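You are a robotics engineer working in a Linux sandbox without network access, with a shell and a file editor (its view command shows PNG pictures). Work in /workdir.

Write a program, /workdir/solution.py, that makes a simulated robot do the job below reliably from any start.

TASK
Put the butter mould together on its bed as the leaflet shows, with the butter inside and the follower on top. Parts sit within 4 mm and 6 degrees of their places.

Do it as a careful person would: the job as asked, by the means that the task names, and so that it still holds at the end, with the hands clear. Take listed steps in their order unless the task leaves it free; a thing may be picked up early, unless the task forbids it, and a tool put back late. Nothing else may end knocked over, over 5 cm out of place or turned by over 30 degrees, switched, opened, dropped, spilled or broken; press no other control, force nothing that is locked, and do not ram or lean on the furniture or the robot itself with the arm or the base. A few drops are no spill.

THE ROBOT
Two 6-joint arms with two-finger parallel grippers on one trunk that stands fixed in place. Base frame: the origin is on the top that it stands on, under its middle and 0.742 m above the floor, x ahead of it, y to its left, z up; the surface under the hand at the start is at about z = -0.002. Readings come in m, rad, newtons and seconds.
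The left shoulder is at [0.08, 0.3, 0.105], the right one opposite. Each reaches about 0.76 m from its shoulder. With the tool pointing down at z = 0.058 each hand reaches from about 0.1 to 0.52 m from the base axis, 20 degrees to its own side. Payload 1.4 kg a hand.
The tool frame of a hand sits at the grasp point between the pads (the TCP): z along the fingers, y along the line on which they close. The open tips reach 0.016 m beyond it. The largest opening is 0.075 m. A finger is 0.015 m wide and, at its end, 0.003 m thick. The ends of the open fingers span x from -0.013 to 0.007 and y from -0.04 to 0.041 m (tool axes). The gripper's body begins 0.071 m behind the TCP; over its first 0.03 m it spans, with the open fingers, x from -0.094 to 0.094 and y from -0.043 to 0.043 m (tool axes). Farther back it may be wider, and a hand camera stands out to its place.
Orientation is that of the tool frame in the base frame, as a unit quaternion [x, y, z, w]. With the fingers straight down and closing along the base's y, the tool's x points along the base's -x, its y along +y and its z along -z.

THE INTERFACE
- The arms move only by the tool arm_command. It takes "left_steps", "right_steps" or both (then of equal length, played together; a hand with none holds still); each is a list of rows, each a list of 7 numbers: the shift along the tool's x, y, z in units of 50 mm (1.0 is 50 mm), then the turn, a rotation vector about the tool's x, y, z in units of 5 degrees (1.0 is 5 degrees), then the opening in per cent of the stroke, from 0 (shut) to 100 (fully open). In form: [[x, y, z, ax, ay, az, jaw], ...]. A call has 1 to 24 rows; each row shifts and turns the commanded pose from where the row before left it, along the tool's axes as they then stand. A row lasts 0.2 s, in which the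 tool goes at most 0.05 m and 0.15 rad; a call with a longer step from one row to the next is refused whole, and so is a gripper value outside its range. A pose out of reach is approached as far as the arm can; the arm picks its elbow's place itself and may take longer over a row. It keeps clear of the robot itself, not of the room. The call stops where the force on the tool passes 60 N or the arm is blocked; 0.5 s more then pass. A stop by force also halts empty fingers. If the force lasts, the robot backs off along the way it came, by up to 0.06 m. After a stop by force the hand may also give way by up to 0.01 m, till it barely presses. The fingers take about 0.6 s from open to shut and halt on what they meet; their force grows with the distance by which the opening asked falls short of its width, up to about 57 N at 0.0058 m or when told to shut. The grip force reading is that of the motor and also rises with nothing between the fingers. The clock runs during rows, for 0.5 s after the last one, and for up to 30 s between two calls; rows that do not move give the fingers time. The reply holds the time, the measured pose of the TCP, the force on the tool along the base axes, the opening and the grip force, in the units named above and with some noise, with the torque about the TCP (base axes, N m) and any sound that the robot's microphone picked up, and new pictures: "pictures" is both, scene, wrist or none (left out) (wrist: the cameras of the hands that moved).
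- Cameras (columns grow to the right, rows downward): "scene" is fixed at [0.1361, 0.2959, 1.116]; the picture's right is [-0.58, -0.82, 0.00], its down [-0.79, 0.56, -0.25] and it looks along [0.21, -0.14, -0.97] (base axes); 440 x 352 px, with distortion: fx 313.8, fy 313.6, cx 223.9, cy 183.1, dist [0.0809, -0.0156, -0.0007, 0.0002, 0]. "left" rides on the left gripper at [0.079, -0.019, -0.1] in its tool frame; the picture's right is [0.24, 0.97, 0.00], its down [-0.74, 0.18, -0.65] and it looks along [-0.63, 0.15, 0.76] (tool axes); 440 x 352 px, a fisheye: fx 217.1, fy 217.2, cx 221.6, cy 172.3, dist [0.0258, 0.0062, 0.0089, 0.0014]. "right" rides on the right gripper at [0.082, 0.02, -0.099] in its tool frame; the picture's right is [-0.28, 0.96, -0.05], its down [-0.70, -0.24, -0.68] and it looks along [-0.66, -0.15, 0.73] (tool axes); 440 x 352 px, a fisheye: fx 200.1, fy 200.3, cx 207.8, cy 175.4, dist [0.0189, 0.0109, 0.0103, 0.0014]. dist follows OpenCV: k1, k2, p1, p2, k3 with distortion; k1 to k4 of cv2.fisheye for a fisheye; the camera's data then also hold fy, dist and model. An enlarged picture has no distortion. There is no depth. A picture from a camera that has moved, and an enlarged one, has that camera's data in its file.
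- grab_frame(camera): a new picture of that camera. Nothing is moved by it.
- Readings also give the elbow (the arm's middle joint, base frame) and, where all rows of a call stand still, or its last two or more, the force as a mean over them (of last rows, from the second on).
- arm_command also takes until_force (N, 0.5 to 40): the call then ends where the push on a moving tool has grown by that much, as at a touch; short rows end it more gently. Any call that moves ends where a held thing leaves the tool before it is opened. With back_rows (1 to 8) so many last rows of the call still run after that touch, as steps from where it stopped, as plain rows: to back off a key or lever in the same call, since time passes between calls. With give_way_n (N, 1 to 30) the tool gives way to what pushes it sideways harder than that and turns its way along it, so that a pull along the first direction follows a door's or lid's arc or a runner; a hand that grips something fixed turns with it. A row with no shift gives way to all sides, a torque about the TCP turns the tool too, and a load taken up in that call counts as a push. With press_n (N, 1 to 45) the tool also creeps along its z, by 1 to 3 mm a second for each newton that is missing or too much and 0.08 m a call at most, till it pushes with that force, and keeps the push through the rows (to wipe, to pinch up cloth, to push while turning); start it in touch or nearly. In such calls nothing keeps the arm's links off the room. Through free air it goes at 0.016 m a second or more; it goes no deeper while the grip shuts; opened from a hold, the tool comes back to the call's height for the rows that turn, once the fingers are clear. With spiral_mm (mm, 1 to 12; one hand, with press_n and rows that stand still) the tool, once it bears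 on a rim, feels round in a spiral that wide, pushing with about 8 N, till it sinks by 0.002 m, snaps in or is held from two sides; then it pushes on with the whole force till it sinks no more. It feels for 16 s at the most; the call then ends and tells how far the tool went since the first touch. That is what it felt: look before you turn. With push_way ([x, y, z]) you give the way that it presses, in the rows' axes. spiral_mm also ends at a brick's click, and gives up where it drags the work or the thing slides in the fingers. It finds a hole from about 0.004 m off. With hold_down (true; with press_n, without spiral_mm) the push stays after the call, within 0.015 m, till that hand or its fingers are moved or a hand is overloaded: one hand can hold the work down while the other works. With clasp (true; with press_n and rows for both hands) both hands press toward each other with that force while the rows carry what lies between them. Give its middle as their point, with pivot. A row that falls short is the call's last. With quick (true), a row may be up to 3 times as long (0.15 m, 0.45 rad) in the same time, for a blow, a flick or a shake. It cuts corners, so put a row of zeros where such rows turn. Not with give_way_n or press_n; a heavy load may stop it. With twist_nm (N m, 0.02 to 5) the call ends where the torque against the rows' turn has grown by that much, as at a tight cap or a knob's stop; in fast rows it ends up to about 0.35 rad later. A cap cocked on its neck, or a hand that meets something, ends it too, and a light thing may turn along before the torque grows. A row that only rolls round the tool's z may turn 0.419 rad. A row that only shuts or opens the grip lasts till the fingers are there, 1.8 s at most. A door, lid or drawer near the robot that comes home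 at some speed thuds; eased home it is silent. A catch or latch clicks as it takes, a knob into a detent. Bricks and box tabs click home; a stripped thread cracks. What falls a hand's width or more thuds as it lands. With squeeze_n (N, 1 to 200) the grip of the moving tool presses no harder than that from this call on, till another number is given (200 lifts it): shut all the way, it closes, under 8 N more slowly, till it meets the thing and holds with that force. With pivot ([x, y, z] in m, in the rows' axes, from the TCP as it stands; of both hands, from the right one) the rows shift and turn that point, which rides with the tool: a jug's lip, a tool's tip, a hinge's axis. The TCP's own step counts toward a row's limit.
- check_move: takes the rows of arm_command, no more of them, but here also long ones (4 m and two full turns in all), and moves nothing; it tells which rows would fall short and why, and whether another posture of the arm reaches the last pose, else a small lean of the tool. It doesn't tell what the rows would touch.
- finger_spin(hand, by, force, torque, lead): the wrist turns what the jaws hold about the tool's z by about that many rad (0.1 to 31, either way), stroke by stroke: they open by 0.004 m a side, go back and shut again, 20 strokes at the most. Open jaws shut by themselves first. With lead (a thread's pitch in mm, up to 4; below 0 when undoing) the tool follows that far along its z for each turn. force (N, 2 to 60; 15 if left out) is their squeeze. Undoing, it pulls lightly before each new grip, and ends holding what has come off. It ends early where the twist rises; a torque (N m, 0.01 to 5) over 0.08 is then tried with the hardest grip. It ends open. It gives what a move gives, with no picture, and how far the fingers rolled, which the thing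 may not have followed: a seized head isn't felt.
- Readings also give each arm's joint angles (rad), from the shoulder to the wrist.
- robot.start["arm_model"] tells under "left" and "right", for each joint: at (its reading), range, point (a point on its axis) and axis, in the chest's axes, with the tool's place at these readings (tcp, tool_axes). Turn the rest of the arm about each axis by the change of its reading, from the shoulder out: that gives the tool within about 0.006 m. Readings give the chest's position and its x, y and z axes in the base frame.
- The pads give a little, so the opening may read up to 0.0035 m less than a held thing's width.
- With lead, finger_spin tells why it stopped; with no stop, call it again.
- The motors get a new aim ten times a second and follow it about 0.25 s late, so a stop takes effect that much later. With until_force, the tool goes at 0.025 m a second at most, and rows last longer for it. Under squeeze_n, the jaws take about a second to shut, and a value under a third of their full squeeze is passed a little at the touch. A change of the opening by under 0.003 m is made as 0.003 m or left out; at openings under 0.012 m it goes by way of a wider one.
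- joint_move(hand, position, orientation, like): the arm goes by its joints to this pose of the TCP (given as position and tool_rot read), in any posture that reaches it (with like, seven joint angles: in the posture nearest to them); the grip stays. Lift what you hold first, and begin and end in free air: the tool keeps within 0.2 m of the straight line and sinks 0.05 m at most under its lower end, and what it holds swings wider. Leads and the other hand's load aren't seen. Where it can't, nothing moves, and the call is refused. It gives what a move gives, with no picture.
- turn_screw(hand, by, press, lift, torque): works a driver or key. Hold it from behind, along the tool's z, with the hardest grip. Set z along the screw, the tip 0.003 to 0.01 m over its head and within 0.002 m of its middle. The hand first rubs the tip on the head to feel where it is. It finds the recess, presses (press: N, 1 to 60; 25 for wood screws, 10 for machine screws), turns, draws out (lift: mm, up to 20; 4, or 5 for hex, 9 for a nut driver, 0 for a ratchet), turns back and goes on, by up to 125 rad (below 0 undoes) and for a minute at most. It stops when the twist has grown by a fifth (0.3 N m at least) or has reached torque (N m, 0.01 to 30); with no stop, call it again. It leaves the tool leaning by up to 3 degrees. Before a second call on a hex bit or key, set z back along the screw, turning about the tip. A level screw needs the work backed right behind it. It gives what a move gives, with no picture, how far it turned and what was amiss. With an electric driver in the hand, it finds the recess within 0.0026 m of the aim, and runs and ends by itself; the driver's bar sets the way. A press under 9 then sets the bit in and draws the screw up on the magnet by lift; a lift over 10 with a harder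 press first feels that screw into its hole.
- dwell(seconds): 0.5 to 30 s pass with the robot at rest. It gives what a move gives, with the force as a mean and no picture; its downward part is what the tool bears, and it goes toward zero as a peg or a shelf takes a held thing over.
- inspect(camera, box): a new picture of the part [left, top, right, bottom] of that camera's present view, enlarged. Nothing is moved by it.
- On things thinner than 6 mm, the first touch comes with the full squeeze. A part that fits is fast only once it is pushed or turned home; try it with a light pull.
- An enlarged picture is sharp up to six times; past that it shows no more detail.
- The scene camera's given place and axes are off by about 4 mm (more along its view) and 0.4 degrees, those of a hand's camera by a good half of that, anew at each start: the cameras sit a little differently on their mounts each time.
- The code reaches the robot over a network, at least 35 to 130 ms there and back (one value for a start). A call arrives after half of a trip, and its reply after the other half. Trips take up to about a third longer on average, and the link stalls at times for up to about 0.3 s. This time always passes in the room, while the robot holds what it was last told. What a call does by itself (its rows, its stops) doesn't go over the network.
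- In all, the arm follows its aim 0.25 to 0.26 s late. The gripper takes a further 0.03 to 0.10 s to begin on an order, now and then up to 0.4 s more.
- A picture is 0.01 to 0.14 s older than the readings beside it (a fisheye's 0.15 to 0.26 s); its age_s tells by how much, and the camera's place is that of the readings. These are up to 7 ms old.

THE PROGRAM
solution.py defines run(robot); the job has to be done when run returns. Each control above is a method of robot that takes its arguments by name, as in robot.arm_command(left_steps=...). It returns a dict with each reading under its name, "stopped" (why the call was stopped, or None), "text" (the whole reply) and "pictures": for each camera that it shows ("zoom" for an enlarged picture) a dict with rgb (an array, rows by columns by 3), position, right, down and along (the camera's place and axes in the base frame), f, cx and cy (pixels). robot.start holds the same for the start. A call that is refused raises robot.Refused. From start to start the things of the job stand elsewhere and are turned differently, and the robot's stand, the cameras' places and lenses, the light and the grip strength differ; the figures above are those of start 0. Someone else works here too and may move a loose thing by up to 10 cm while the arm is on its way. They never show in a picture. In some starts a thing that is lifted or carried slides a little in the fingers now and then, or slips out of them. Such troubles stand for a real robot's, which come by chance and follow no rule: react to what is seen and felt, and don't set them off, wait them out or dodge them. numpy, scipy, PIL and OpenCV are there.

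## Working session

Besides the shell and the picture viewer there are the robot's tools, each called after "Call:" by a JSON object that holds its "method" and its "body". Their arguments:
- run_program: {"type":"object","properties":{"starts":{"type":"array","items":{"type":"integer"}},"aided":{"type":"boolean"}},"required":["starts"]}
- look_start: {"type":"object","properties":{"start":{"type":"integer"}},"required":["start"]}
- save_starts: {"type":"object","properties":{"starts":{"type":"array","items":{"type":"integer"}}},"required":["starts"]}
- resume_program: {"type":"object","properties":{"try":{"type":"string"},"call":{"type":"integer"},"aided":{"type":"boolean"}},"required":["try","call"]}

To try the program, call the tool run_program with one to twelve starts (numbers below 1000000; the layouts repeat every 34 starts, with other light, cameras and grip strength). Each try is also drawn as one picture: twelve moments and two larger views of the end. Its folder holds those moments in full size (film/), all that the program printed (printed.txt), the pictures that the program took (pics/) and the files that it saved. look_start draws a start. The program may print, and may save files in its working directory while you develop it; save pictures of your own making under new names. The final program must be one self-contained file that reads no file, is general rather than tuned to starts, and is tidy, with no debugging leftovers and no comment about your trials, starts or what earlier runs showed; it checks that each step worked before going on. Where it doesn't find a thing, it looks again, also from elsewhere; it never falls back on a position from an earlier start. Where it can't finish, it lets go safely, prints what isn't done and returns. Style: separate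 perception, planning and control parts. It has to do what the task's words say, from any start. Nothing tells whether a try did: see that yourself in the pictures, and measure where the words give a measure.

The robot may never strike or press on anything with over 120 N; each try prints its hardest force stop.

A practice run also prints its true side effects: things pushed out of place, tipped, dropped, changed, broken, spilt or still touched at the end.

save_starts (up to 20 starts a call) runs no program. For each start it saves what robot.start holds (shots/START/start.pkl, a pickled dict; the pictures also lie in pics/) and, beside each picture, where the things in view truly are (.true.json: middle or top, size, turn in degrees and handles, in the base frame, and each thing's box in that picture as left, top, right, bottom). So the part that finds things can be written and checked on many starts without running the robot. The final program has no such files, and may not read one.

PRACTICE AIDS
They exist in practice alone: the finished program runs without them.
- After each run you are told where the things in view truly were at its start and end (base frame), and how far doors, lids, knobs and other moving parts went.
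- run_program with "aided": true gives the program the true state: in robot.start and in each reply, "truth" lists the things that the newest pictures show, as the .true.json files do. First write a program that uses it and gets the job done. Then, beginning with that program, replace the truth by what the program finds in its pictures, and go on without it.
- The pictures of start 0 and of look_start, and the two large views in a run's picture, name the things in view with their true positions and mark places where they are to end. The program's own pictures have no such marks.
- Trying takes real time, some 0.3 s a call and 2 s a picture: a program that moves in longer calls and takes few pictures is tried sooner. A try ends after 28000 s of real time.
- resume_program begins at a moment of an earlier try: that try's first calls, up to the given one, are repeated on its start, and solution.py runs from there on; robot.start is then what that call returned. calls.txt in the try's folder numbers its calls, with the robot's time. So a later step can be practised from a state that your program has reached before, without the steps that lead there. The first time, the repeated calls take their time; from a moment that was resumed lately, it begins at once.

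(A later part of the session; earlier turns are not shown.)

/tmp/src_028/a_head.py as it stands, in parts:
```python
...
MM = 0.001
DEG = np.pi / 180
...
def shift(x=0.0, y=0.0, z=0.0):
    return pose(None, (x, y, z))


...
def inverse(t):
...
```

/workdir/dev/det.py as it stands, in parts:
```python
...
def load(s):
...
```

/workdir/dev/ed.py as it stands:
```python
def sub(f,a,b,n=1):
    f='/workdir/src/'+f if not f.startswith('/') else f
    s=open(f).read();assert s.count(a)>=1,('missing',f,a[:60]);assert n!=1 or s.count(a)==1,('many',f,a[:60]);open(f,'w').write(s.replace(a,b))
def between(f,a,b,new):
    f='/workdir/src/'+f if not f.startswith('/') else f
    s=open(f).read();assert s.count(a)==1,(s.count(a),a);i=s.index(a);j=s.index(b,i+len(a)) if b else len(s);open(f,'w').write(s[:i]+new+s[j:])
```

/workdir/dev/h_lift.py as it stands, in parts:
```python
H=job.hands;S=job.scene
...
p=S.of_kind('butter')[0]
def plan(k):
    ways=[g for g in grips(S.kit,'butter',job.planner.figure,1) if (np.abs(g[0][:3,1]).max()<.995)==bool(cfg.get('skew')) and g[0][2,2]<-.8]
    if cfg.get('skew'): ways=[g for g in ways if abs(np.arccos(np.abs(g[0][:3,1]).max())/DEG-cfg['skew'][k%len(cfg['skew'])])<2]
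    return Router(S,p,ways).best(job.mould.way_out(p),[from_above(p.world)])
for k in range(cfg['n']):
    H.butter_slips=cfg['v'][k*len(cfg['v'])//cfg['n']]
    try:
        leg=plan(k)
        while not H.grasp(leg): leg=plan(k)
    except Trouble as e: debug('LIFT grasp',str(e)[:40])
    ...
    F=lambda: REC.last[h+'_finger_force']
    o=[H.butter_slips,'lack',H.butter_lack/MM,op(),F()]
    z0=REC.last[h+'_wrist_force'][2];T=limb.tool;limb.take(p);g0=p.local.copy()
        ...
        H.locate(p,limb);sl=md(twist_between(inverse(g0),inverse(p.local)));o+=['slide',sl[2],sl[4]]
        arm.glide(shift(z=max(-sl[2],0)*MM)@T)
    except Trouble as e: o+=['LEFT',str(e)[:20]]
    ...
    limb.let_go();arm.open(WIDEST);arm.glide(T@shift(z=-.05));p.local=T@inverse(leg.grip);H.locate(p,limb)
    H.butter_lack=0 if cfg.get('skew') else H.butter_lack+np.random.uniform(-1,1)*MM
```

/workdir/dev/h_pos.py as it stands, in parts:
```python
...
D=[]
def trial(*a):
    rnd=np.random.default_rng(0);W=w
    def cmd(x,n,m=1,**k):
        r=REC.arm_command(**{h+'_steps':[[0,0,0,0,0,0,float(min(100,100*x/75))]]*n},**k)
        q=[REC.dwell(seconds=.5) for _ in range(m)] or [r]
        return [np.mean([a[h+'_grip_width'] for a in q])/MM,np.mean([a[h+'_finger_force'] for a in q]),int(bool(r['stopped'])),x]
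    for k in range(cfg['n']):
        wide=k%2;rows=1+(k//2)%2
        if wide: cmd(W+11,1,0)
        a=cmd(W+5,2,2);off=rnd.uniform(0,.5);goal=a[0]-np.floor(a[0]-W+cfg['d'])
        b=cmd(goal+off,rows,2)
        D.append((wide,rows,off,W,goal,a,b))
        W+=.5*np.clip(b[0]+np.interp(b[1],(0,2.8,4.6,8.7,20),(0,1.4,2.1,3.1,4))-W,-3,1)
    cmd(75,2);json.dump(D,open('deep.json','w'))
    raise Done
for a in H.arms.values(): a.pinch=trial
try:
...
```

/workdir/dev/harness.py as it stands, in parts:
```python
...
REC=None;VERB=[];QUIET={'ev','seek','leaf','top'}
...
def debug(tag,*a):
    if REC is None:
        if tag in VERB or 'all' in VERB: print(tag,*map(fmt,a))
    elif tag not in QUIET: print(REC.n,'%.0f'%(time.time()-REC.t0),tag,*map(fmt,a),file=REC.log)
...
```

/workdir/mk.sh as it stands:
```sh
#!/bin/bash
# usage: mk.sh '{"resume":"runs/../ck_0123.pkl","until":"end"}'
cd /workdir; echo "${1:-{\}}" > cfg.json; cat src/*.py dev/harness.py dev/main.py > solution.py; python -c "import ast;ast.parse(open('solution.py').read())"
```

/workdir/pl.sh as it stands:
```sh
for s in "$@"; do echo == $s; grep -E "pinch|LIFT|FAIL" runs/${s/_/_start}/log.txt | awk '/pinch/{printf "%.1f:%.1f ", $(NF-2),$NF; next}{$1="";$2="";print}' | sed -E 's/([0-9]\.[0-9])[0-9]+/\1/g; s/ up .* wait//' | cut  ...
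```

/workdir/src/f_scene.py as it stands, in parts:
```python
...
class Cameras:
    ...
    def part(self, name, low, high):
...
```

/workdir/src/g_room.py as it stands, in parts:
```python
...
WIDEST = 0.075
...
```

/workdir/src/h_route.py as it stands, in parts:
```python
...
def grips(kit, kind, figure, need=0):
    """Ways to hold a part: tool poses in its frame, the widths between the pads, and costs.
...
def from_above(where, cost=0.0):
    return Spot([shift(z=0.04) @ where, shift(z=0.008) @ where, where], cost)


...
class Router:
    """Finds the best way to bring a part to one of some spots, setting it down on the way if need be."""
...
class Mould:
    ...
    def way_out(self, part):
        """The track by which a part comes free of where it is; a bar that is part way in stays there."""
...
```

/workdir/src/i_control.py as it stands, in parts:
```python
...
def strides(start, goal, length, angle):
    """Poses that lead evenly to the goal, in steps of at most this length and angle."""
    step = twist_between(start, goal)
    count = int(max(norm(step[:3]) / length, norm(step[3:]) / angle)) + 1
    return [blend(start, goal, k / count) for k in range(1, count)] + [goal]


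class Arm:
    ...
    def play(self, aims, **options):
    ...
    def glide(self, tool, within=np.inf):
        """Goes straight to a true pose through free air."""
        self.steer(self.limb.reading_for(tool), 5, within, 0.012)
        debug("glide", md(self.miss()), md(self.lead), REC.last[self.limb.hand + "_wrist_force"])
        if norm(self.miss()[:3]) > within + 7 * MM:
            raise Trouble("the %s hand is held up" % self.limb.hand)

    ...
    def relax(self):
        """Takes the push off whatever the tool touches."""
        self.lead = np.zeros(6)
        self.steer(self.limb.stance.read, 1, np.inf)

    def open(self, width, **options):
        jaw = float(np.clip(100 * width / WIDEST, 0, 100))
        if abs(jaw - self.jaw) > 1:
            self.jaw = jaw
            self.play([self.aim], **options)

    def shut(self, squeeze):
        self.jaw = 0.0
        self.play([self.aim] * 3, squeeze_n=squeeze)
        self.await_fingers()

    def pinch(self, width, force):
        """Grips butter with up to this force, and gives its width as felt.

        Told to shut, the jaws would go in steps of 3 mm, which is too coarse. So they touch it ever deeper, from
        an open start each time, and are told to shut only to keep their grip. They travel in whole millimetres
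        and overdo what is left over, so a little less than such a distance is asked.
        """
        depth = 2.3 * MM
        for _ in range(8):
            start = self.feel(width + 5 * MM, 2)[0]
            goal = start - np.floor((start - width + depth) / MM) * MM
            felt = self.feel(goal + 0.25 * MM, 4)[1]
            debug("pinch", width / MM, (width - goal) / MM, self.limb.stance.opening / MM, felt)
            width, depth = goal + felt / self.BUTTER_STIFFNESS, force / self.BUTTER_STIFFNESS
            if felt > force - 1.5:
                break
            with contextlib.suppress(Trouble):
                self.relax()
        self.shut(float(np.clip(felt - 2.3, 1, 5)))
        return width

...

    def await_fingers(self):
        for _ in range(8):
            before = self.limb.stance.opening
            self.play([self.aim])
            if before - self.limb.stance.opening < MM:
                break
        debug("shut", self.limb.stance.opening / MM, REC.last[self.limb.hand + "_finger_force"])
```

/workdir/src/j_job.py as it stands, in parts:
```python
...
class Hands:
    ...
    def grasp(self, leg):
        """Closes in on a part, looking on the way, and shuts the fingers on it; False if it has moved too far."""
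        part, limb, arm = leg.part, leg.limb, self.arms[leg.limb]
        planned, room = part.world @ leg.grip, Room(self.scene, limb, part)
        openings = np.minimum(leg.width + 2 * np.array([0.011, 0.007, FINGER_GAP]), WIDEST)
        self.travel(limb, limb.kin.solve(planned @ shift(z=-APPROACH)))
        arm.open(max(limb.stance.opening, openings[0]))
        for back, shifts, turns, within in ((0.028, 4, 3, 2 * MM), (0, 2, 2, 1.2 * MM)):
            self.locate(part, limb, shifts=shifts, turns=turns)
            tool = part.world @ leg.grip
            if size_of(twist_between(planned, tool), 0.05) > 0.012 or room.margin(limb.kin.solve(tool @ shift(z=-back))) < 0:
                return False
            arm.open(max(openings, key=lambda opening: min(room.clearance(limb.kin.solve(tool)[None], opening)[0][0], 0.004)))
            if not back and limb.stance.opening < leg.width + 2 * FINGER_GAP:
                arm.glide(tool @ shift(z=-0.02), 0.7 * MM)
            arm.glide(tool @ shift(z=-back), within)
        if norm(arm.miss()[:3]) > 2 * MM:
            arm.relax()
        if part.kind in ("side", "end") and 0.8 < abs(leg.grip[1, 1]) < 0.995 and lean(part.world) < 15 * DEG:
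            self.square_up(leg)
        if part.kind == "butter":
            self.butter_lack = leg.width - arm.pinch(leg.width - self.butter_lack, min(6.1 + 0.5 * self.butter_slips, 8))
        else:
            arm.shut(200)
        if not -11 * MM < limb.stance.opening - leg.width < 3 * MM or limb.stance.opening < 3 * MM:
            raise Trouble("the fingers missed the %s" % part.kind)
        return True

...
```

```bash
cd /workdir && python - <<'E'
import json
D=json.load(open('runs/060_start362/deep.json'))
for w,rows,off,W,goal,a,b in D[:22]: print('%.2f goal %.1f > %.1f %.1f%s'%(off,goal,b[0],b[1],'!'*b[2]),end=' | ')
exec(open('dev/ed.py').read())
between('i_control.py','    def pinch(self','    def await_fingers','''    def pinch(self, span, width, force):
        """Grips butter with up to this force. The fingers first meet it at the span; its width as felt is given back.

        Told to shut, the jaws would go in steps of 3 mm, which is too coarse. So they touch it ever deeper, from
        an open start each time, and are told to shut only to keep their grip. As they overdo any closing that
        is still due when they touch, a little less than a whole number of millimetres is asked of them.
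        """
        depth = 2.3 * MM
        for _ in range(8):
            start = self.notch(span + 4 * MM)
            goal = start - np.floor((start - width + depth) / MM) * MM
            felt = self.feel(goal + 0.25 * MM, 4)[1]
            debug("pinch", width / MM, (width - goal) / MM, self.limb.stance.opening / MM, felt)
            width, depth = goal + felt / self.BUTTER_STIFFNESS, force / self.BUTTER_STIFFNESS
            if felt > force - 1.5:
                break
            with contextlib.suppress(Trouble):
                self.relax()
        self.shut(float(np.clip(felt - 2.3, 1, 5)))
        return width

    def notch(self, width):
        """Opens the jaws to about this width, and finds their setting more finely than it can be read.

        They travel in whole millimetres, so each order for a half shows on which side of a guess they stand.
        """
        setting = self.feel(width, 2)[0]
        for step, doubt in ((3.5, 0.16), (-3.5, 0.08), (3.5, 0.04)):
            setting += step * MM
            setting += np.sign(self.feel(setting, 1)[0] - setting) * (0.5 - doubt) * MM
        return setting

    def feel(self, width, readings):
        """Sends the jaws to an opening; gives the opening that they reach and their force."""
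        self.jaw = float(min(100 * width / WIDEST, 100))
        with contextlib.suppress(Trouble):      # the robot may take a faint touch for a slip
            self.play([self.aim] * 2, squeeze_n=200)
        replies = [self.robot.dwell(seconds=0.5) for _ in range(readings)]
        return np.mean([[reply[self.limb.hand + name] for name in ("_grip_width", "_finger_force")] for reply in replies], axis=0)

''')
sub('j_job.py','''            self.butter_lack = leg.width - arm.pinch(leg.width - self.butter_lack, min(6.1 + 0.5 * self.butter_slips, 8))
''','''            width = np.ptp(part.shape.blocks[0, np.abs(leg.grip[:3, 1]).argmax()])
            self.butter_lack = width - arm.pinch(leg.width, width - self.butter_lack, min(6.7 + 0.5 * self.butter_slips, 8))
''')
s=open('dev/h_lift.py').read()
a=s.index('def plan');b=s.index('for k in range')
s=s[:a]+'''def plan(k):
    ways=[g for g in grips(S.kit,'butter',job.planner.figure,1) if g[0][2,2]<-.7]
    best=Router(S,p,ways).best(job.mould.way_out(p),[from_above(p.world)])
    if k>=cfg['n']//2:
        ways=[g for g in ways if abs(np.arccos(np.abs(g[0][:3,1]).max())/DEG-(10,19)[k%2])<2]
        best=Router(S,p,ways).best(job.mould.way_out(p),[from_above(p.world)]) or best
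    return best
home=p.world
'''+s[b:]
s=s.replace("o=[H.butter_slips,","o=['skew',int(np.arccos(np.abs(leg.grip[:3,1]).max())/DEG+.5),").replace("    H.butter_lack=0 if cfg.get('skew') else H.butter_lack+np.random.uniform(-1,1)*MM","    H.butter_lack=0")
s=s.replace("        arm.glide(shift(z=max(-sl[2],0)*MM)@T)","        arm.glide(shift(z=.001)@home@inverse(p.local) if np.abs(leg.grip[:3,1]).max()>.995 else shift(*(home-T@p.local)[:2,3],max(-sl[2],0)*MM+.004)@T)")
open('dev/h_lift.py','w').write(s)
E
./mk.sh '{"hook":"h_lift.py","steps":0,"n":16,"v":[0]}'
```

```text
0.32 goal 49.0 > 49.0 0.5! | 0.13 goal 47.2 > 47.9 3.9 | 0.02 goal 47.9 > 47.6 4.5! | 0.01 goal 47.6 > 48.2 3.3 | 0.41 goal 47.2 > 47.6 4.8! | 0.46 goal 47.6 > 47.3 4.7! | 0.30 goal 47.3 > 47.9 3.0 | 0.36 goal 46.9 > 47.6 4.0 | 0.27 goal 46.6 > 47.3 4.2 | 0.47 goal 47.3 > 48.0 3.5 | 0.41 goal 47.0 > 47.9 4.2 | 0.00 goal 46.9 > 47.6 4.2 | 0.43 goal 47.6 > 47.9 2.4! | 0.02 goal 47.0 > 46.2 6.1! | 0.36 goal 46.3 > 47.0 4.0 | 0.09 goal 46.0 > 47.0 5.3 | 0.43 goal 47.0 > 47.6 3.4 | 0.27 goal 46.6 > 47.3 3.6 | 0.15 goal 46.3 > 46.2 5.0! | 0.21 goal 46.2 > 46.2 0.1 | 0.01 goal 45.4 > 45.4 0.2 | 0.06 goal 44.2 > 44.2 0.1 | 
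```

Call:
{"method": "run_program", "body": {"starts": [366,362,367], "aided": true}}

```text
start 366: the program ran to its end; ended at 797 s after 817 calls; force stops 0; side effects: bm butter broken; picture: runs/061_start366/film.png
truly, at the start (base frame, m): long mould side middle [0.477, 0.156, 0.04], turned -121.0 degrees; short mould end middle [0.452, 0.239, 0.035], turned 58.0 degrees; tie bar middle [0.266, 0.053, 0.012], turned 44.0 degrees; brass pin middle [0.154, 0.336, 0.007], turned -85.0 degrees; long mould side middle [0.522, 0.128, 0.04], turned -122.0 degrees; short mould end middle [0.391, 0.14, 0.035], turned 58.0 degrees; tie bar middle [0.2, -0.08, 0.012], turned 146.0 degrees; brass pin middle [0.042, 0.128, 0.007], turned -95.0 degrees; butter pat middle [0.565, 0.35, 0.03], turned 67.0 degrees; knobbed follower middle [0.313, 0.481, 0.027], turned 166.0 degrees; buttermilk jug middle [0.257, -0.461, 0.105], turned 120.0 degrees; pin holder middle [0.135, 0.14, 0.016], turned -90.0 degrees; board holder middle [0.472, 0.159, 0.009], turned -122.0 degrees; marble slab middle [0.589, 0.415, 0.004], turned -175.0 degrees
truly, at the end (base frame, m): long mould side middle [0.477, 0.156, 0.04], turned -121.0 degrees; short mould end middle [0.452, 0.239, 0.035], turned 58.0 degrees; tie bar middle [0.266, 0.053, 0.012], turned 44.0 degrees; long mould side middle [0.522, 0.128, 0.04], turned -122.0 degrees; short mould end middle [0.391, 0.14, 0.035], turned 58.0 degrees; tie bar middle [0.2, -0.08, 0.012], turned 146.0 degrees; brass pin middle [0.042, 0.128, 0.007], turned -95.0 degrees; butter pat middle [0.671, 0.341, 0.029], turned 76.0 degrees; knobbed follower middle [0.313, 0.481, 0.027], turned 166.0 degrees; buttermilk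 jug middle [0.257, -0.461, 0.105], turned 120.0 degrees; marble slab middle [0.592, 0.418, 0.004], turned -175.0 degrees; board holder middle [0.472, 0.159, 0.009], turned -122.0 degrees; pin holder middle [0.135, 0.14, 0.016], turned -90.0 degrees
Not in place: side, end, bar, pin, butter, follower.

start 362: the program ran to its end; ended at 280 s after 272 calls; force stops 0; side effects: bm butter broken; picture: runs/061_start362/film.png
truly, at the start (base frame, m): long mould side middle [0.512, 0.133, 0.032], turned -124.0 degrees; short mould end middle [0.492, 0.21, 0.028], turned 59.0 degrees; tie bar middle [0.178, 0.351, 0.007], turned 146.0 degrees; brass pin middle [0.256, -0.032, 0.002], turned 163.0 degrees; long mould side middle [0.552, 0.107, 0.032], turned -124.0 degrees; short mould end middle [0.433, 0.123, 0.028], turned 56.0 degrees; tie bar middle [0.135, -0.017, 0.007], turned 121.0 degrees; brass pin middle [0.394, 0.009, 0.002], turned -103.0 degrees; butter pat middle [0.596, 0.427, 0.026], turned 90.0 degrees; knobbed follower middle [0.494, 0.523, 0.021], turned -141.0 degrees; buttermilk jug middle [0.337, -0.412, 0.101], turned 29.0 degrees
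truly, at the end (base frame, m): long mould side middle [0.512, 0.133, 0.032], turned -124.0 degrees; short mould end middle [0.492, 0.21, 0.028], turned 59.0 degrees; tie bar middle [0.178, 0.351, 0.007], turned 146.0 degrees; brass pin middle [0.256, -0.032, 0.002], turned 163.0 degrees; long mould side middle [0.552, 0.107, 0.032], turned -124.0 degrees; short mould end middle [0.433, 0.123, 0.028], turned 56.0 degrees; tie bar middle [0.135, -0.017, 0.007], turned 121.0 degrees; brass pin middle [0.394, 0.009, 0.002], turned -103.0 degrees; butter pat middle [0.621, 0.463, 0.022], turned 104.0 degrees; knobbed follower middle [0.494, 0.523, 0.021], turned -141.0 degrees; buttermilk jug middle [0.337, -0.412, 0.101], turned 29.0 degrees; pin holder middle [0.187, 0.161, 0.011], turned -162.0 degrees; marble slab middle [0.581, 0.364, 0.0], turned -141.0 degrees
265 Trouble('the butter is not where it was')
Not in place: side, end, bar, pin, butter, follower.

start 367: the program ran to its end; ended at 751 s after 773 calls; force stops 0; side effects: bm butter broken; picture: runs/061_start367/film.png
truly, at the start (base frame, m): long mould side middle [0.49, -0.025, 0.039], turned -146.0 degrees; short mould end middle [0.501, 0.063, 0.035], turned 34.0 degrees; tie bar middle [0.263, -0.062, 0.011], turned 45.0 degrees; brass pin middle [0.345, -0.169, 0.006], turned 128.0 degrees; long mould side middle [0.52, -0.069, 0.039], turned -146.0 degrees; short mould end middle [0.403, -0.003, 0.035], turned 34.0 degrees; tie bar middle [0.026, -0.104, 0.011], turned -31.0 degrees; brass pin middle [0.129, 0.16, 0.006], turned 108.0 degrees; butter pat middle [0.575, 0.182, 0.03], turned -19.0 degrees; knobbed follower middle [0.286, 0.316, 0.027], turned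 111.0 degrees; marble slab middle [0.588, 0.208, 0.002], turned -123.0 degrees; buttermilk jug middle [0.151, -0.475, 0.103], turned 108.0 degrees; board holder middle [0.486, -0.02, 0.008], turned -146.0 degrees; pin holder middle [0.111, 0.066, 0.016], turned -116.0 degrees
truly, at the end (base frame, m): long mould side middle [0.49, -0.025, 0.039], turned -146.0 degrees; short mould end middle [0.501, 0.063, 0.035], turned 34.0 degrees; tie bar middle [0.263, -0.062, 0.011], turned 45.0 degrees; brass pin middle [0.345, -0.169, 0.006], turned 128.0 degrees; long mould side middle [0.52, -0.069, 0.039], turned -146.0 degrees; short mould end middle [0.403, -0.003, 0.035], turned 34.0 degrees; tie bar middle [0.026, -0.104, 0.011], turned -31.0 degrees; brass pin middle [0.129, 0.16, 0.006], turned 108.0 degrees; butter pat middle [0.581, 0.181, 0.03], turned -20.0 degrees; knobbed follower middle [0.286, 0.316, 0.027], turned 111.0 degrees; buttermilk jug middle [0.151, -0.475, 0.103], turned 108.0 degrees; board holder middle [0.486, -0.02, 0.008], turned -146.0 degrees; marble slab middle [0.589, 0.208, 0.002], turned -123.0 degrees
765 KeyError('left_grip_width')
Not in place: side, end, bar, pin, butter, follower.
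```

```bash
cd /workdir && rm -rf runs/061*/pics; bash pl.sh 061_366 061_362 061_367
```

```text
== 061_366
2.0:2.2 2.7:5.2 3.0:10.2   LIFT skew 0 lack -1.8 52.4 7.8 52.4 7.7 slide -0.1 0.7
2.0:11.8   LIFT skew 10 lack -4.4 55.4 7.8 50.3 9.0 slide -18.3 -2.7
2.0:9.3   LIFT skew 10 lack -3.0 53.9 9.0 50.3 8.8 slide -11.9 4.6
2.0:7.8   LIFT skew 10 lack -2.2 53.7 7.9 50.7 7.5 slide -5.6 1.0
1.3:3.5 3.3:1.5 2.7:6.0   LIFT skew 10 lack 1.4 50.7 5.6 LEFT stopped in row 4 (le
2.0:1.5 3.5:4.1 3.5:9.0   LIFT skew 10 lack 1.1 48.8 9.1 48.5 6.8 slide 1.4 2.6
2.0:1.5 3.6:4.8 2.9:5.2   LIFT skew 10 lack 2.1 51.9 5.5 LEFT stopped in row 4 (le
1.3:1.3 3.5:6.4   LIFT skew 10 lack 0.6 51.2 6.9 48.3 8.0 slide -2.5 2.5
2.0:2.4 2.8:4.6 2.9:5.5   LIFT skew 10 lack 0.9 51.5 5.7 48.3 7.3 slide -3.5 5.0
1.9:7.5   LIFT skew 19 lack -2.1 55.3 7.2 LEFT stopped in row 5 (le
2.0:6.7   LIFT skew 10 lack -1.6 53.7 6.9 LEFT stopped in row 5 (le
1.5:7.0   LIFT skew 19 lack -2.2 53.9 7.3 LEFT stopped in row 5 (le
2.0:6.3   LIFT skew 10 lack -1.4 53.4 6.3 LEFT stopped in row 5 (le
2.2:6.2   LIFT skew 19 lack -1.1 54.7 6.0 LEFT stopped in row 6 (le
2.0:3.8 3.5:5.5   LIFT skew 10 lack 0.5 52.4 5.2 LEFT stopped in row 5 (le
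1.4:6.8   LIFT skew 19 lack -2.2 55.6 6.7 LEFT stopped in row 6 (le
== 061_362
2.0:17.1   LIFT skew 19 lack -7.1 52.1 8.1 51.5 4.2 slide -3.6 2.5
2.1:1.0 3.3:4.8 2.7:5.1 2.9:5.2 2.9:5.5   LIFT skew 10 lack 2.1 47.0 5.2 46.8 3.8 slide -1.3 0.1
1.4:0.1 3.0:2.6 2.9:4.1 3.4:6.4   LIFT skew 0 lack 3.5 45.1 6.5 LEFT stopped in row 4 (le
  FAIL Traceback (most recent call last):
== 061_367
1.9:2.3 2.8:5.2 2.9:5.1 2.9:5.4   LIFT skew 0 lack 0.8 54.2 5.5 54.2 5.1 slide 0.1 0.4
2.0:2.3 2.8:10.0   LIFT skew 0 lack -1.7 53.4 8.2 54.6 3.1 slide -11.5 -0.2
1.4:2.1 2.7:3.7 3.3:10.3   LIFT skew 0 lack -1.3 53.4 8.3 53.4 7.9 slide -0.5 0.2
2.0:2.3 2.8:4.5 3.6:12.4   LIFT skew 0 lack -1.9 53.0 8.6 52.6 8.4 slide -0.5 0.3
2.1:2.2 2.9:4.3 3.5:0.1 3.6:3.9 3.4:11.8   LIFT skew 0 lack 3.4 48.0 8.9 48.0 8.5 slide 0.0 0.0
2.1:0.0 3.0:0.1 3.0:3.2 3.2:7.8   LIFT skew 0 lack 5.3 48.0 7.2 48.0 7.3 slide 1.3 2.5
2.0:0.1 3.0:0.1 3.1:3.0 3.0:10.6   LIFT skew 0 lack 3.6 48.0 7.9 48.0 8.0 slide -0.0 0.2
2.0:0.1 3.0:0.1 3.0:2.9 3.1:7.9   LIFT skew 0 lack 5.2 48.0 8.0 48.0 8.1 slide 1.5 2.1
2.1:0.4 3.2:4.2 3.4:6.5   LIFT skew 10 lack 2.6 51.9 6.5 48.4 7.1 slide -2.2 5.0
  LIFT grasp the butter is not where it was
  FAIL Traceback (most recent call last):
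```

```bash
cd /workdir && grep -E "pinch|STOPPED|shut" runs/061_start367/log.txt | head -42 | cut -c1-60 | awk '/pinch/{printf "%s goal %.2f op %.1f F %.1f cmd %.2f\n",$1,$4-$5,$6,$7,$6-$7/6.5;next}{print}'; grep -E "pinch|STOPPED" runs/059_start379/log.txt | tail -12 | cut -c1-60 | awk '/pinch/{printf "%s goal %.2f op %.1f F %.1f cmd %.2f\n",$1,$4-$5,$6,$7,$6-$7/6.5;next}{print}'
```

```text
73 goal 55.08 op 55.4 F 2.3 cmd 55.05
88 goal 53.48 op 54.2 F 5.2 cmd 53.41
103 goal 53.40 op 54.2 F 5.1 cmd 53.42
118 goal 53.24 op 54.2 F 5.4 cmd 53.37
120 199 shut 54.20 5.50
159 goal 55.00 op 55.4 F 2.3 cmd 55.05
160 240 STOPPED stopped in row 1 (left hand): the held thing
170 249 STOPPED stopped in row 2 (left hand): the held thing
174 goal 53.40 op 53.0 F 10.0 cmd 51.47
176 256 shut 53.40 8.20
216 goal 55.62 op 56.2 F 2.1 cmd 55.88
231 goal 54.08 op 55.0 F 3.7 cmd 54.43
242 322 STOPPED stopped in row 2 (left hand): the held thing
246 goal 52.76 op 53.0 F 10.3 cmd 51.42
248 329 shut 53.00 8.30
286 goal 55.00 op 55.4 F 2.3 cmd 55.05
301 goal 53.40 op 54.2 F 4.5 cmd 53.50
312 393 STOPPED stopped in row 2 (left hand): the held thing
316 goal 52.24 op 52.6 F 12.4 cmd 50.69
318 401 shut 52.60 8.60
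358 goal 54.92 op 55.4 F 2.2 cmd 55.07
373 goal 53.16 op 53.8 F 4.3 cmd 53.13
384 466 STOPPED stopped in row 2 (left hand): the held thing
388 goal 52.00 op 52.6 F 0.1 cmd 52.59
403 goal 48.48 op 49.1 F 3.9 cmd 48.50
414 490 STOPPED stopped in row 2 (left hand): the held thing
418 goal 47.16 op 47.6 F 11.8 cmd 45.78
420 497 shut 47.60 8.90
458 goal 54.92 op 55.0 F 0.0 cmd 55.00
473 goal 51.92 op 51.9 F 0.1 cmd 51.89
488 goal 48.92 op 49.5 F 3.2 cmd 49.01
503 goal 47.48 op 48.4 F 7.8 cmd 47.20
505 573 shut 48.40 7.20
545 goal 55.00 op 55.0 F 0.1 cmd 54.99
560 goal 52.00 op 51.9 F 0.1 cmd 51.88
575 goal 49.00 op 49.5 F 3.0 cmd 49.04
586 646 STOPPED stopped in row 2 (left hand): the held thing
590 goal 47.62 op 47.6 F 10.6 cmd 45.97
592 653 shut 48.00 7.90
630 goal 55.00 op 55.0 F 0.1 cmd 54.99
645 goal 52.00 op 51.9 F 0.1 cmd 51.89
660 goal 49.00 op 49.5 F 2.9 cmd 49.06
657 goal 51.00 op 51.7 F 4.5 cmd 51.02
666 goal 49.90 op 51.1 F 6.8 cmd 50.06
700 goal 51.00 op 51.7 F 4.2 cmd 51.05
709 goal 49.70 op 50.8 F 7.2 cmd 49.70
743 goal 51.90 op 52.4 F 2.8 cmd 51.97
752 goal 49.40 op 50.6 F 8.1 cmd 49.36
786 goal 50.70 op 51.5 F 4.7 cmd 50.78
795 goal 49.40 op 50.8 F 7.2 cmd 49.69
829 goal 50.70 op 51.5 F 4.7 cmd 50.77
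838 goal 49.70 op 50.8 F 7.4 cmd 49.66
873 goal 51.90 op 52.4 F 2.9 cmd 51.95
882 goal 49.20 op 50.6 F 7.7 cmd 49.42
```

```bash
cd /workdir && cat > dev/h_air.py <<'E'
def cmd(*xs,**k):
    r=REC.arm_command(left_steps=[[0,0,0,0,0,0,100*x/75] for x in xs],**k);return r['left_grip_width']/MM
for pre in (75,35):
  for d in (-.3,-.6,-.9,-1.2,-1.6,-2,-2.6,.3,.6,.9,1.2,1.6,2,2.6):
    cmd(75,75,squeeze_n=200);cmd(pre,pre);a=cmd(55,55);b=cmd(55+d,55+d);c=cmd(55+d,55+d);e=cmd(55+d+.1,55+d+.1)
    cmd(75,75);cmd(pre,pre);f=cmd(55,55+d,55+d)
    print(pre,d,'%.1f > %.1f %.1f %.1f | %.1f'%(a,b,c,e,f))
E
./mk.sh '{"hook":"h_air.py","steps":0,"nosurvey":1}'
```

```text
(no output)
```

Call:
{"method": "run_program", "body": {"starts": [367], "aided": true}}

```text
start 367: the program ran to its end; ended at 283 s after 252 calls; force stops 0; side effects: none; picture: runs/062_start367/film.png
truly, at the start (base frame, m): long mould side middle [0.49, -0.025, 0.039], turned -146.0 degrees; short mould end middle [0.501, 0.063, 0.035], turned 34.0 degrees; tie bar middle [0.263, -0.062, 0.011], turned 45.0 degrees; brass pin middle [0.345, -0.169, 0.006], turned 128.0 degrees; long mould side middle [0.52, -0.069, 0.039], turned -146.0 degrees; short mould end middle [0.403, -0.003, 0.035], turned 34.0 degrees; tie bar middle [0.026, -0.104, 0.011], turned -31.0 degrees; brass pin middle [0.129, 0.16, 0.006], turned 108.0 degrees; butter pat middle [0.575, 0.182, 0.03], turned -19.0 degrees; knobbed follower middle [0.286, 0.316, 0.027], turned 111.0 degrees; marble slab middle [0.588, 0.208, 0.002], turned -123.0 degrees; buttermilk jug middle [0.151, -0.475, 0.103], turned 108.0 degrees; board holder middle [0.486, -0.02, 0.008], turned -146.0 degrees; pin holder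 middle [0.111, 0.066, 0.016], turned -116.0 degrees
truly, at the end (base frame, m): long mould side middle [0.49, -0.025, 0.039], turned -146.0 degrees; short mould end middle [0.501, 0.063, 0.035], turned 34.0 degrees; tie bar middle [0.263, -0.062, 0.011], turned 45.0 degrees; brass pin middle [0.345, -0.169, 0.006], turned 128.0 degrees; long mould side middle [0.52, -0.069, 0.039], turned -146.0 degrees; short mould end middle [0.403, -0.003, 0.035], turned 34.0 degrees; tie bar middle [0.026, -0.104, 0.011], turned -31.0 degrees; brass pin middle [0.129, 0.16, 0.006], turned 108.0 degrees; butter pat middle [0.575, 0.182, 0.03], turned -19.0 degrees; knobbed follower middle [0.286, 0.316, 0.027], turned 111.0 degrees; marble slab middle [0.588, 0.208, 0.002], turned -123.0 degrees; buttermilk jug middle [0.151, -0.475, 0.103], turned 108.0 degrees; board holder middle [0.486, -0.02, 0.008], turned -146.0 degrees; pin holder middle [0.111, 0.066, 0.016], turned -116.0 degrees
75 -0.3 55.0 > 55.0 55.0 55.0 | 55.0
75 -0.6 55.0 > 55.0 55.0 55.0 | 55.0
75 -0.9 55.0 > 55.0 55.0 55.0 | 55.0
75 -1.2 55.0 > 55.0 55.0 55.0 | 55.0
75 -1.6 55.0 > 55.0 55.0 55.0 | 55.0
75 -2 55.0 > 51.9 51.9 51.9 | 51.9
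75 -2.6 55.0 > 51.9 51.9 51.9 | 51.9
75 0.3 55.0 > 55.0 55.0 55.0 | 55.0
75 0.6 55.0 > 55.0 55.0 55.0 | 55.0
75 0.9 55.0 > 55.0 55.0 55.0 | 55.0
75 1.2 55.0 > 55.0 55.0 55.0 | 55.0
75 1.6 55.0 > 55.0 55.0 55.0 | 55.0
75 2 55.0 > 58.1 58.1 58.1 | 58.1
75 2.6 55.0 > 58.1 58.1 58.1 | 58.1
35 -0.3 55.0 > 55.0 55.0 55.0 | 55.0
35 -0.6 55.0 > 55.0 55.0 55.0 | 55.0
35 -0.9 55.0 > 55.0 55.0 55.0 | 55.0
35 -1.2 55.0 > 55.0 55.0 55.0 | 55.0
35 -1.6 55.0 > 55.0 55.0 55.0 | 55.0
35 -2 55.0 > 51.9 51.9 51.9 | 51.9
35 -2.6 55.0 > 51.9 51.9 51.9 | 51.9
35 0.3 55.0 > 55.0 55.0 55.0 | 55.0
35 0.6 55.0 > 55.0 55.0 55.0 | 55.0
35 0.9 55.0 > 55.0 55.0 55.0 | 55.0
35 1.2 55.0 > 55.0 55.0 55.0 | 55.0
35 1.6 55.0 > 55.0 55.0 55.0 | 55.0
35 2 55.0 > 58.1 58.1 58.1 | 58.1
35 2.6 55.0 > 58.1 58.1 58.1 | 58.1
Not in place: side, end, bar, pin, butter, follower.
```

```bash
cd /workdir && python - <<'E'
s=open('dev/h_pos.py').read()
a=s.index('def trial');b=s.index('for a in H.arms')
s=s[:a]+'''def trial(*a):
    rnd=np.random.default_rng(0);W=w
    def cmd(xs,m=1,**k):
        r=REC.arm_command(**{h+'_steps':[[0,0,0,0,0,0,float(min(100,100*x/75))] for x in xs]},**k)
        q=[REC.dwell(seconds=.5) for _ in range(m)] or [r]
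        return [np.mean([a[h+'_grip_width'] for a in q])/MM,np.mean([a[h+'_finger_force'] for a in q]),int(bool(r['stopped']))]
    for k in range(cfg['n']):
        st=arm.notch((W+4)*MM)/MM;off=.25 if k<cfg['n']*.75 else -.25;goal=st-np.floor(st-W+(cfg['d'] if k else 2))
        b=cmd([goal+off,goal+1.45,goal+1.45],2)
        c=cmd([0]*3,1,squeeze_n=max(b[1]-2.3,1)) if k%2 and b[1]>3 else [0,0,0]
        D.append((off,W,goal,b,c))
        W+=.6*np.clip(b[0]+np.interp(b[1],(0,2.8,4.6,8.7,20),(0,1.4,2.1,3.1,4))-W,-3,1)*(b[0]<goal+2)
    cmd([75,75]);json.dump(D,open('deep.json','w'))
    raise Done
'''+s[b:]
open('dev/h_pos.py','w').write(s)
E
./mk.sh '{"hook":"h_pos.py","steps":0,"n":40,"d":3.8}'
```

```text
(no output)
```

Call:
{"method": "run_program", "body": {"starts": [366,367,377], "aided": true}}

```text
start 366: the program ran to its end; ended at 639 s after 586 calls; force stops 0; side effects: bm butter broken; picture: runs/063_start366/film.png
truly, at the start (base frame, m): long mould side middle [0.477, 0.156, 0.04], turned -121.0 degrees; short mould end middle [0.452, 0.239, 0.035], turned 58.0 degrees; tie bar middle [0.266, 0.053, 0.012], turned 44.0 degrees; brass pin middle [0.154, 0.336, 0.007], turned -85.0 degrees; long mould side middle [0.522, 0.128, 0.04], turned -122.0 degrees; short mould end middle [0.391, 0.14, 0.035], turned 58.0 degrees; tie bar middle [0.2, -0.08, 0.012], turned 146.0 degrees; brass pin middle [0.042, 0.128, 0.007], turned -95.0 degrees; butter pat middle [0.565, 0.35, 0.03], turned 67.0 degrees; knobbed follower middle [0.313, 0.481, 0.027], turned 166.0 degrees; buttermilk jug middle [0.257, -0.461, 0.105], turned 120.0 degrees; pin holder middle [0.135, 0.14, 0.016], turned -90.0 degrees; board holder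 middle [0.472, 0.159, 0.009], turned -122.0 degrees; marble slab middle [0.589, 0.415, 0.004], turned -175.0 degrees
truly, at the end (base frame, m): long mould side middle [0.477, 0.156, 0.04], turned -121.0 degrees; short mould end middle [0.452, 0.239, 0.035], turned 58.0 degrees; tie bar middle [0.266, 0.053, 0.012], turned 44.0 degrees; brass pin middle [0.154, 0.336, 0.007], turned -85.0 degrees; long mould side middle [0.522, 0.128, 0.04], turned -122.0 degrees; short mould end middle [0.391, 0.14, 0.035], turned 58.0 degrees; tie bar middle [0.2, -0.08, 0.012], turned 146.0 degrees; brass pin middle [0.042, 0.128, 0.007], turned -95.0 degrees; butter pat middle [0.565, 0.349, 0.03], turned 67.0 degrees; knobbed follower middle [0.313, 0.481, 0.027], turned 166.0 degrees; buttermilk jug middle [0.257, -0.461, 0.105], turned 120.0 degrees; marble slab middle [0.588, 0.415, 0.004], turned -175.0 degrees; board holder middle [0.472, 0.159, 0.009], turned -122.0 degrees; pin holder middle [0.135, 0.14, 0.016], turned -90.0 degrees
Not in place: side, end, bar, pin, butter, follower.

start 367: the program ran to its end; ended at 633 s after 588 calls; force stops 0; side effects: none; picture: runs/063_start367/film.png
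truly, at the start (base frame, m): long mould side middle [0.49, -0.025, 0.039], turned -146.0 degrees; short mould end middle [0.501, 0.063, 0.035], turned 34.0 degrees; tie bar middle [0.263, -0.062, 0.011], turned 45.0 degrees; brass pin middle [0.345, -0.169, 0.006], turned 128.0 degrees; long mould side middle [0.52, -0.069, 0.039], turned -146.0 degrees; short mould end middle [0.403, -0.003, 0.035], turned 34.0 degrees; tie bar middle [0.026, -0.104, 0.011], turned -31.0 degrees; brass pin middle [0.129, 0.16, 0.006], turned 108.0 degrees; butter pat middle [0.575, 0.182, 0.03], turned -19.0 degrees; knobbed follower middle [0.286, 0.316, 0.027], turned 111.0 degrees; marble slab middle [0.588, 0.208, 0.002], turned -123.0 degrees; buttermilk jug middle [0.151, -0.475, 0.103], turned 108.0 degrees; board holder middle [0.486, -0.02, 0.008], turned -146.0 degrees; pin holder middle [0.111, 0.066, 0.016], turned -116.0 degrees
truly, at the end (base frame, m): long mould side middle [0.49, -0.025, 0.039], turned -146.0 degrees; short mould end middle [0.501, 0.063, 0.035], turned 34.0 degrees; tie bar middle [0.263, -0.062, 0.011], turned 45.0 degrees; brass pin middle [0.345, -0.169, 0.006], turned 128.0 degrees; long mould side middle [0.52, -0.069, 0.039], turned -146.0 degrees; short mould end middle [0.403, -0.003, 0.035], turned 34.0 degrees; tie bar middle [0.026, -0.104, 0.011], turned -31.0 degrees; brass pin middle [0.129, 0.16, 0.006], turned 108.0 degrees; butter pat middle [0.575, 0.184, 0.03], turned -19.0 degrees; knobbed follower middle [0.286, 0.316, 0.027], turned 111.0 degrees; buttermilk jug middle [0.151, -0.475, 0.103], turned 108.0 degrees; board holder middle [0.486, -0.02, 0.008], turned -146.0 degrees; marble slab middle [0.588, 0.208, 0.002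], turned -123.0 degrees
Not in place: side, end, bar, pin, butter, follower.

start 377: the program ran to its end; ended at 659 s after 591 calls; force stops 0; side effects: none; picture: runs/063_start377/film.png
truly, at the start (base frame, m): long mould side middle [0.465, 0.093, 0.032], turned -98.0 degrees; short mould end middle [0.409, 0.159, 0.028], turned -98.0 degrees; tie bar middle [0.395, -0.252, 0.005], turned -83.0 degrees; brass pin middle [0.4, -0.158, -0.001], turned 79.0 degrees; long mould side middle [0.518, 0.086, 0.032], turned -98.0 degrees; short mould end middle [0.393, 0.044, 0.028], turned 82.0 degrees; tie bar middle [0.422, -0.079, 0.005], turned 75.0 degrees; brass pin middle [0.25, -0.069, -0.001], turned 73.0 degrees; butter pat middle [0.448, 0.305, 0.024], turned -100.0 degrees; knobbed follower middle [0.308, 0.368, 0.02], turned -72.0 degrees; marble slab middle [0.427, 0.369, -0.004], turned -100.0 degrees; buttermilk jug middle [0.542, -0.431, 0.097], turned 55.0 degrees; board holder middle [0.459, 0.094, 0.002], turned -98.0 degrees; butter mould leaflet middle [0.722, 0.387, 0.123], turned -99.0 degrees; pin holder middle [0.123, -0.028, 0.015], turned -104.0 degrees
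truly, at the end (base frame, m): long mould side middle [0.465, 0.093, 0.032], turned -98.0 degrees; short mould end middle [0.409, 0.159, 0.028], turned -98.0 degrees; tie bar middle [0.395, -0.252, 0.005], turned -83.0 degrees; brass pin middle [0.4, -0.158, -0.001], turned 79.0 degrees; long mould side middle [0.518, 0.086, 0.032], turned -98.0 degrees; short mould end middle [0.393, 0.044, 0.028], turned 82.0 degrees; tie bar middle [0.422, -0.079, 0.005], turned 75.0 degrees; brass pin middle [0.25, -0.069, -0.001], turned 73.0 degrees; butter pat middle [0.447, 0.305, 0.024], turned -100.0 degrees; knobbed follower middle [0.308, 0.368, 0.02], turned -72.0 degrees; marble slab middle [0.427, 0.369, -0.004], turned -100.0 degrees; buttermilk jug middle [0.542, -0.431, 0.097], turned 55.0 degrees; pin holder middle [0.123, -0.028, 0.015], turned -104.0 degrees
Not in place: side, end, bar, pin, butter, follower.
```

```bash
cd /workdir && rm -rf runs/063*/pics; grep -h "FAIL" -A8 runs/063*/log.txt; cat > /tmp/a60.py <<'E'
import json,numpy as np,sys
for r in sys.argv[1:]:
    D=json.load(open(f'runs/{r.replace("_","_start")}/deep.json'));print(r,'W',*['%.1f'%d[1] for d in D[::2]])
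    print(*['%s%.0f/%.1f%s%s'%('-'*(off<0)+':'*(off<0),10*(goal-b[0]+b[1]/6.5),b[1],'!'*b[2],'>%.1f'%c[1] if c[0] else '') for off,W,goal,b,c in D])
E
python /tmp/a60.py 063_366 063_367 063_377
```

```text
063_366 W 56.0 55.6 55.4 53.1 52.1 51.8 51.8 51.7 51.8 51.8 51.8 51.7 51.7 51.8 51.7 51.8 48.6 47.8 47.8 47.2
-2/0.9 1/5.7>5.2 17/10.5 8/8.1>8.4 -17/0.0 0/1.1 -1/3.8 15/8.2>8.0 12/8.4 16/9.1>8.5 -2/4.9 -1/5.5>5.6 -2/5.3 19/11.6>11.4 0/6.3 15/10.8>10.9 -0/6.1 0/6.2>5.8 -1/5.9 -0/6.1>6.1 -0/5.9 -1/5.6>6.3 -1/5.5 -0/6.1>5.8 7/8.4 -0/4.8>5.0 -0/5.3 13/8.8>8.1 12/8.6 7/7.0>7.4 -:-12/0.0 -:1/0.2 -:-19/0.1 -:-26/0.4 -:-25/0.3 -:-23/0.1 -:-24/0.1 -:14/7.3>7.3 -:-5/4.0 -:-16/0.1
063_367 W 57.0 56.9 56.6 56.5 56.5 56.3 56.4 56.4 56.4 56.5 56.5 56.5 56.3 56.2 56.2 56.2 56.4 55.9 56.0 56.1
-2/2.8 -1/3.1>3.5 -0/3.8 -3/4.2>4.5 1/5.2 -0/5.2>5.3 -1/5.3 -2/5.2>5.6 -3/5.2 16/9.6>9.7 -2/5.4 -2/5.3>5.1 -3/5.0 -3/5.1>5.1 -2/5.5 -3/5.1>4.8 -3/5.5 -3/5.5>5.2 17/10.1 -2/5.6>6.1 -2/5.8 -2/5.4>5.8 -2/5.4 17/10.4>9.6 23/11.7 -1/6.2>6.2 0/6.0 1/5.8>6.0 15/9.8 16/9.7>10.3 -:10/8.5 -:-7/3.8>4.3 -:18/11.3 -:24/13.2>13.8 -:14/10.4 -:-0/5.6>5.9 -:13/9.3 -:14/9.0>8.8 -:1/5.3 -:-9/4.0>4.3
063_377 W 55.3 55.5 55.3 55.3 55.3 55.3 55.3 55.3 55.3 55.2 55.3 55.3 55.3 55.3 55.3 55.3 55.3 55.3 55.5 55.2
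-1/2.2 -3/4.7>4.8 1/5.0 1/5.6>5.6 1/5.3 -0/5.3>5.2 -0/5.2 0/5.6>5.2 -0/5.2 0/5.5>5.1 -0/5.4 -0/5.4>5.5 -0/5.2 -0/5.3>5.8 0/5.5 0/5.5>5.7 -0/5.3 -1/5.1>5.2 -0/5.3 0/5.5>5.8 -0/5.3 0/5.7>5.5 -0/5.3 0/5.7>6.0 0/5.5 -0/5.4>5.2 -0/5.3 -0/5.3>5.6 0/5.7 -1/5.0>5.5 -:-0/5.3 -:18/10.6>10.8 -:10/8.8 -:20/10.8>10.8 -:-1/5.8 -:11/9.4>9.5 -:-15/2.2 -:14/9.2>9.2 -:15/9.9 -:-3/5.6>5.9
```

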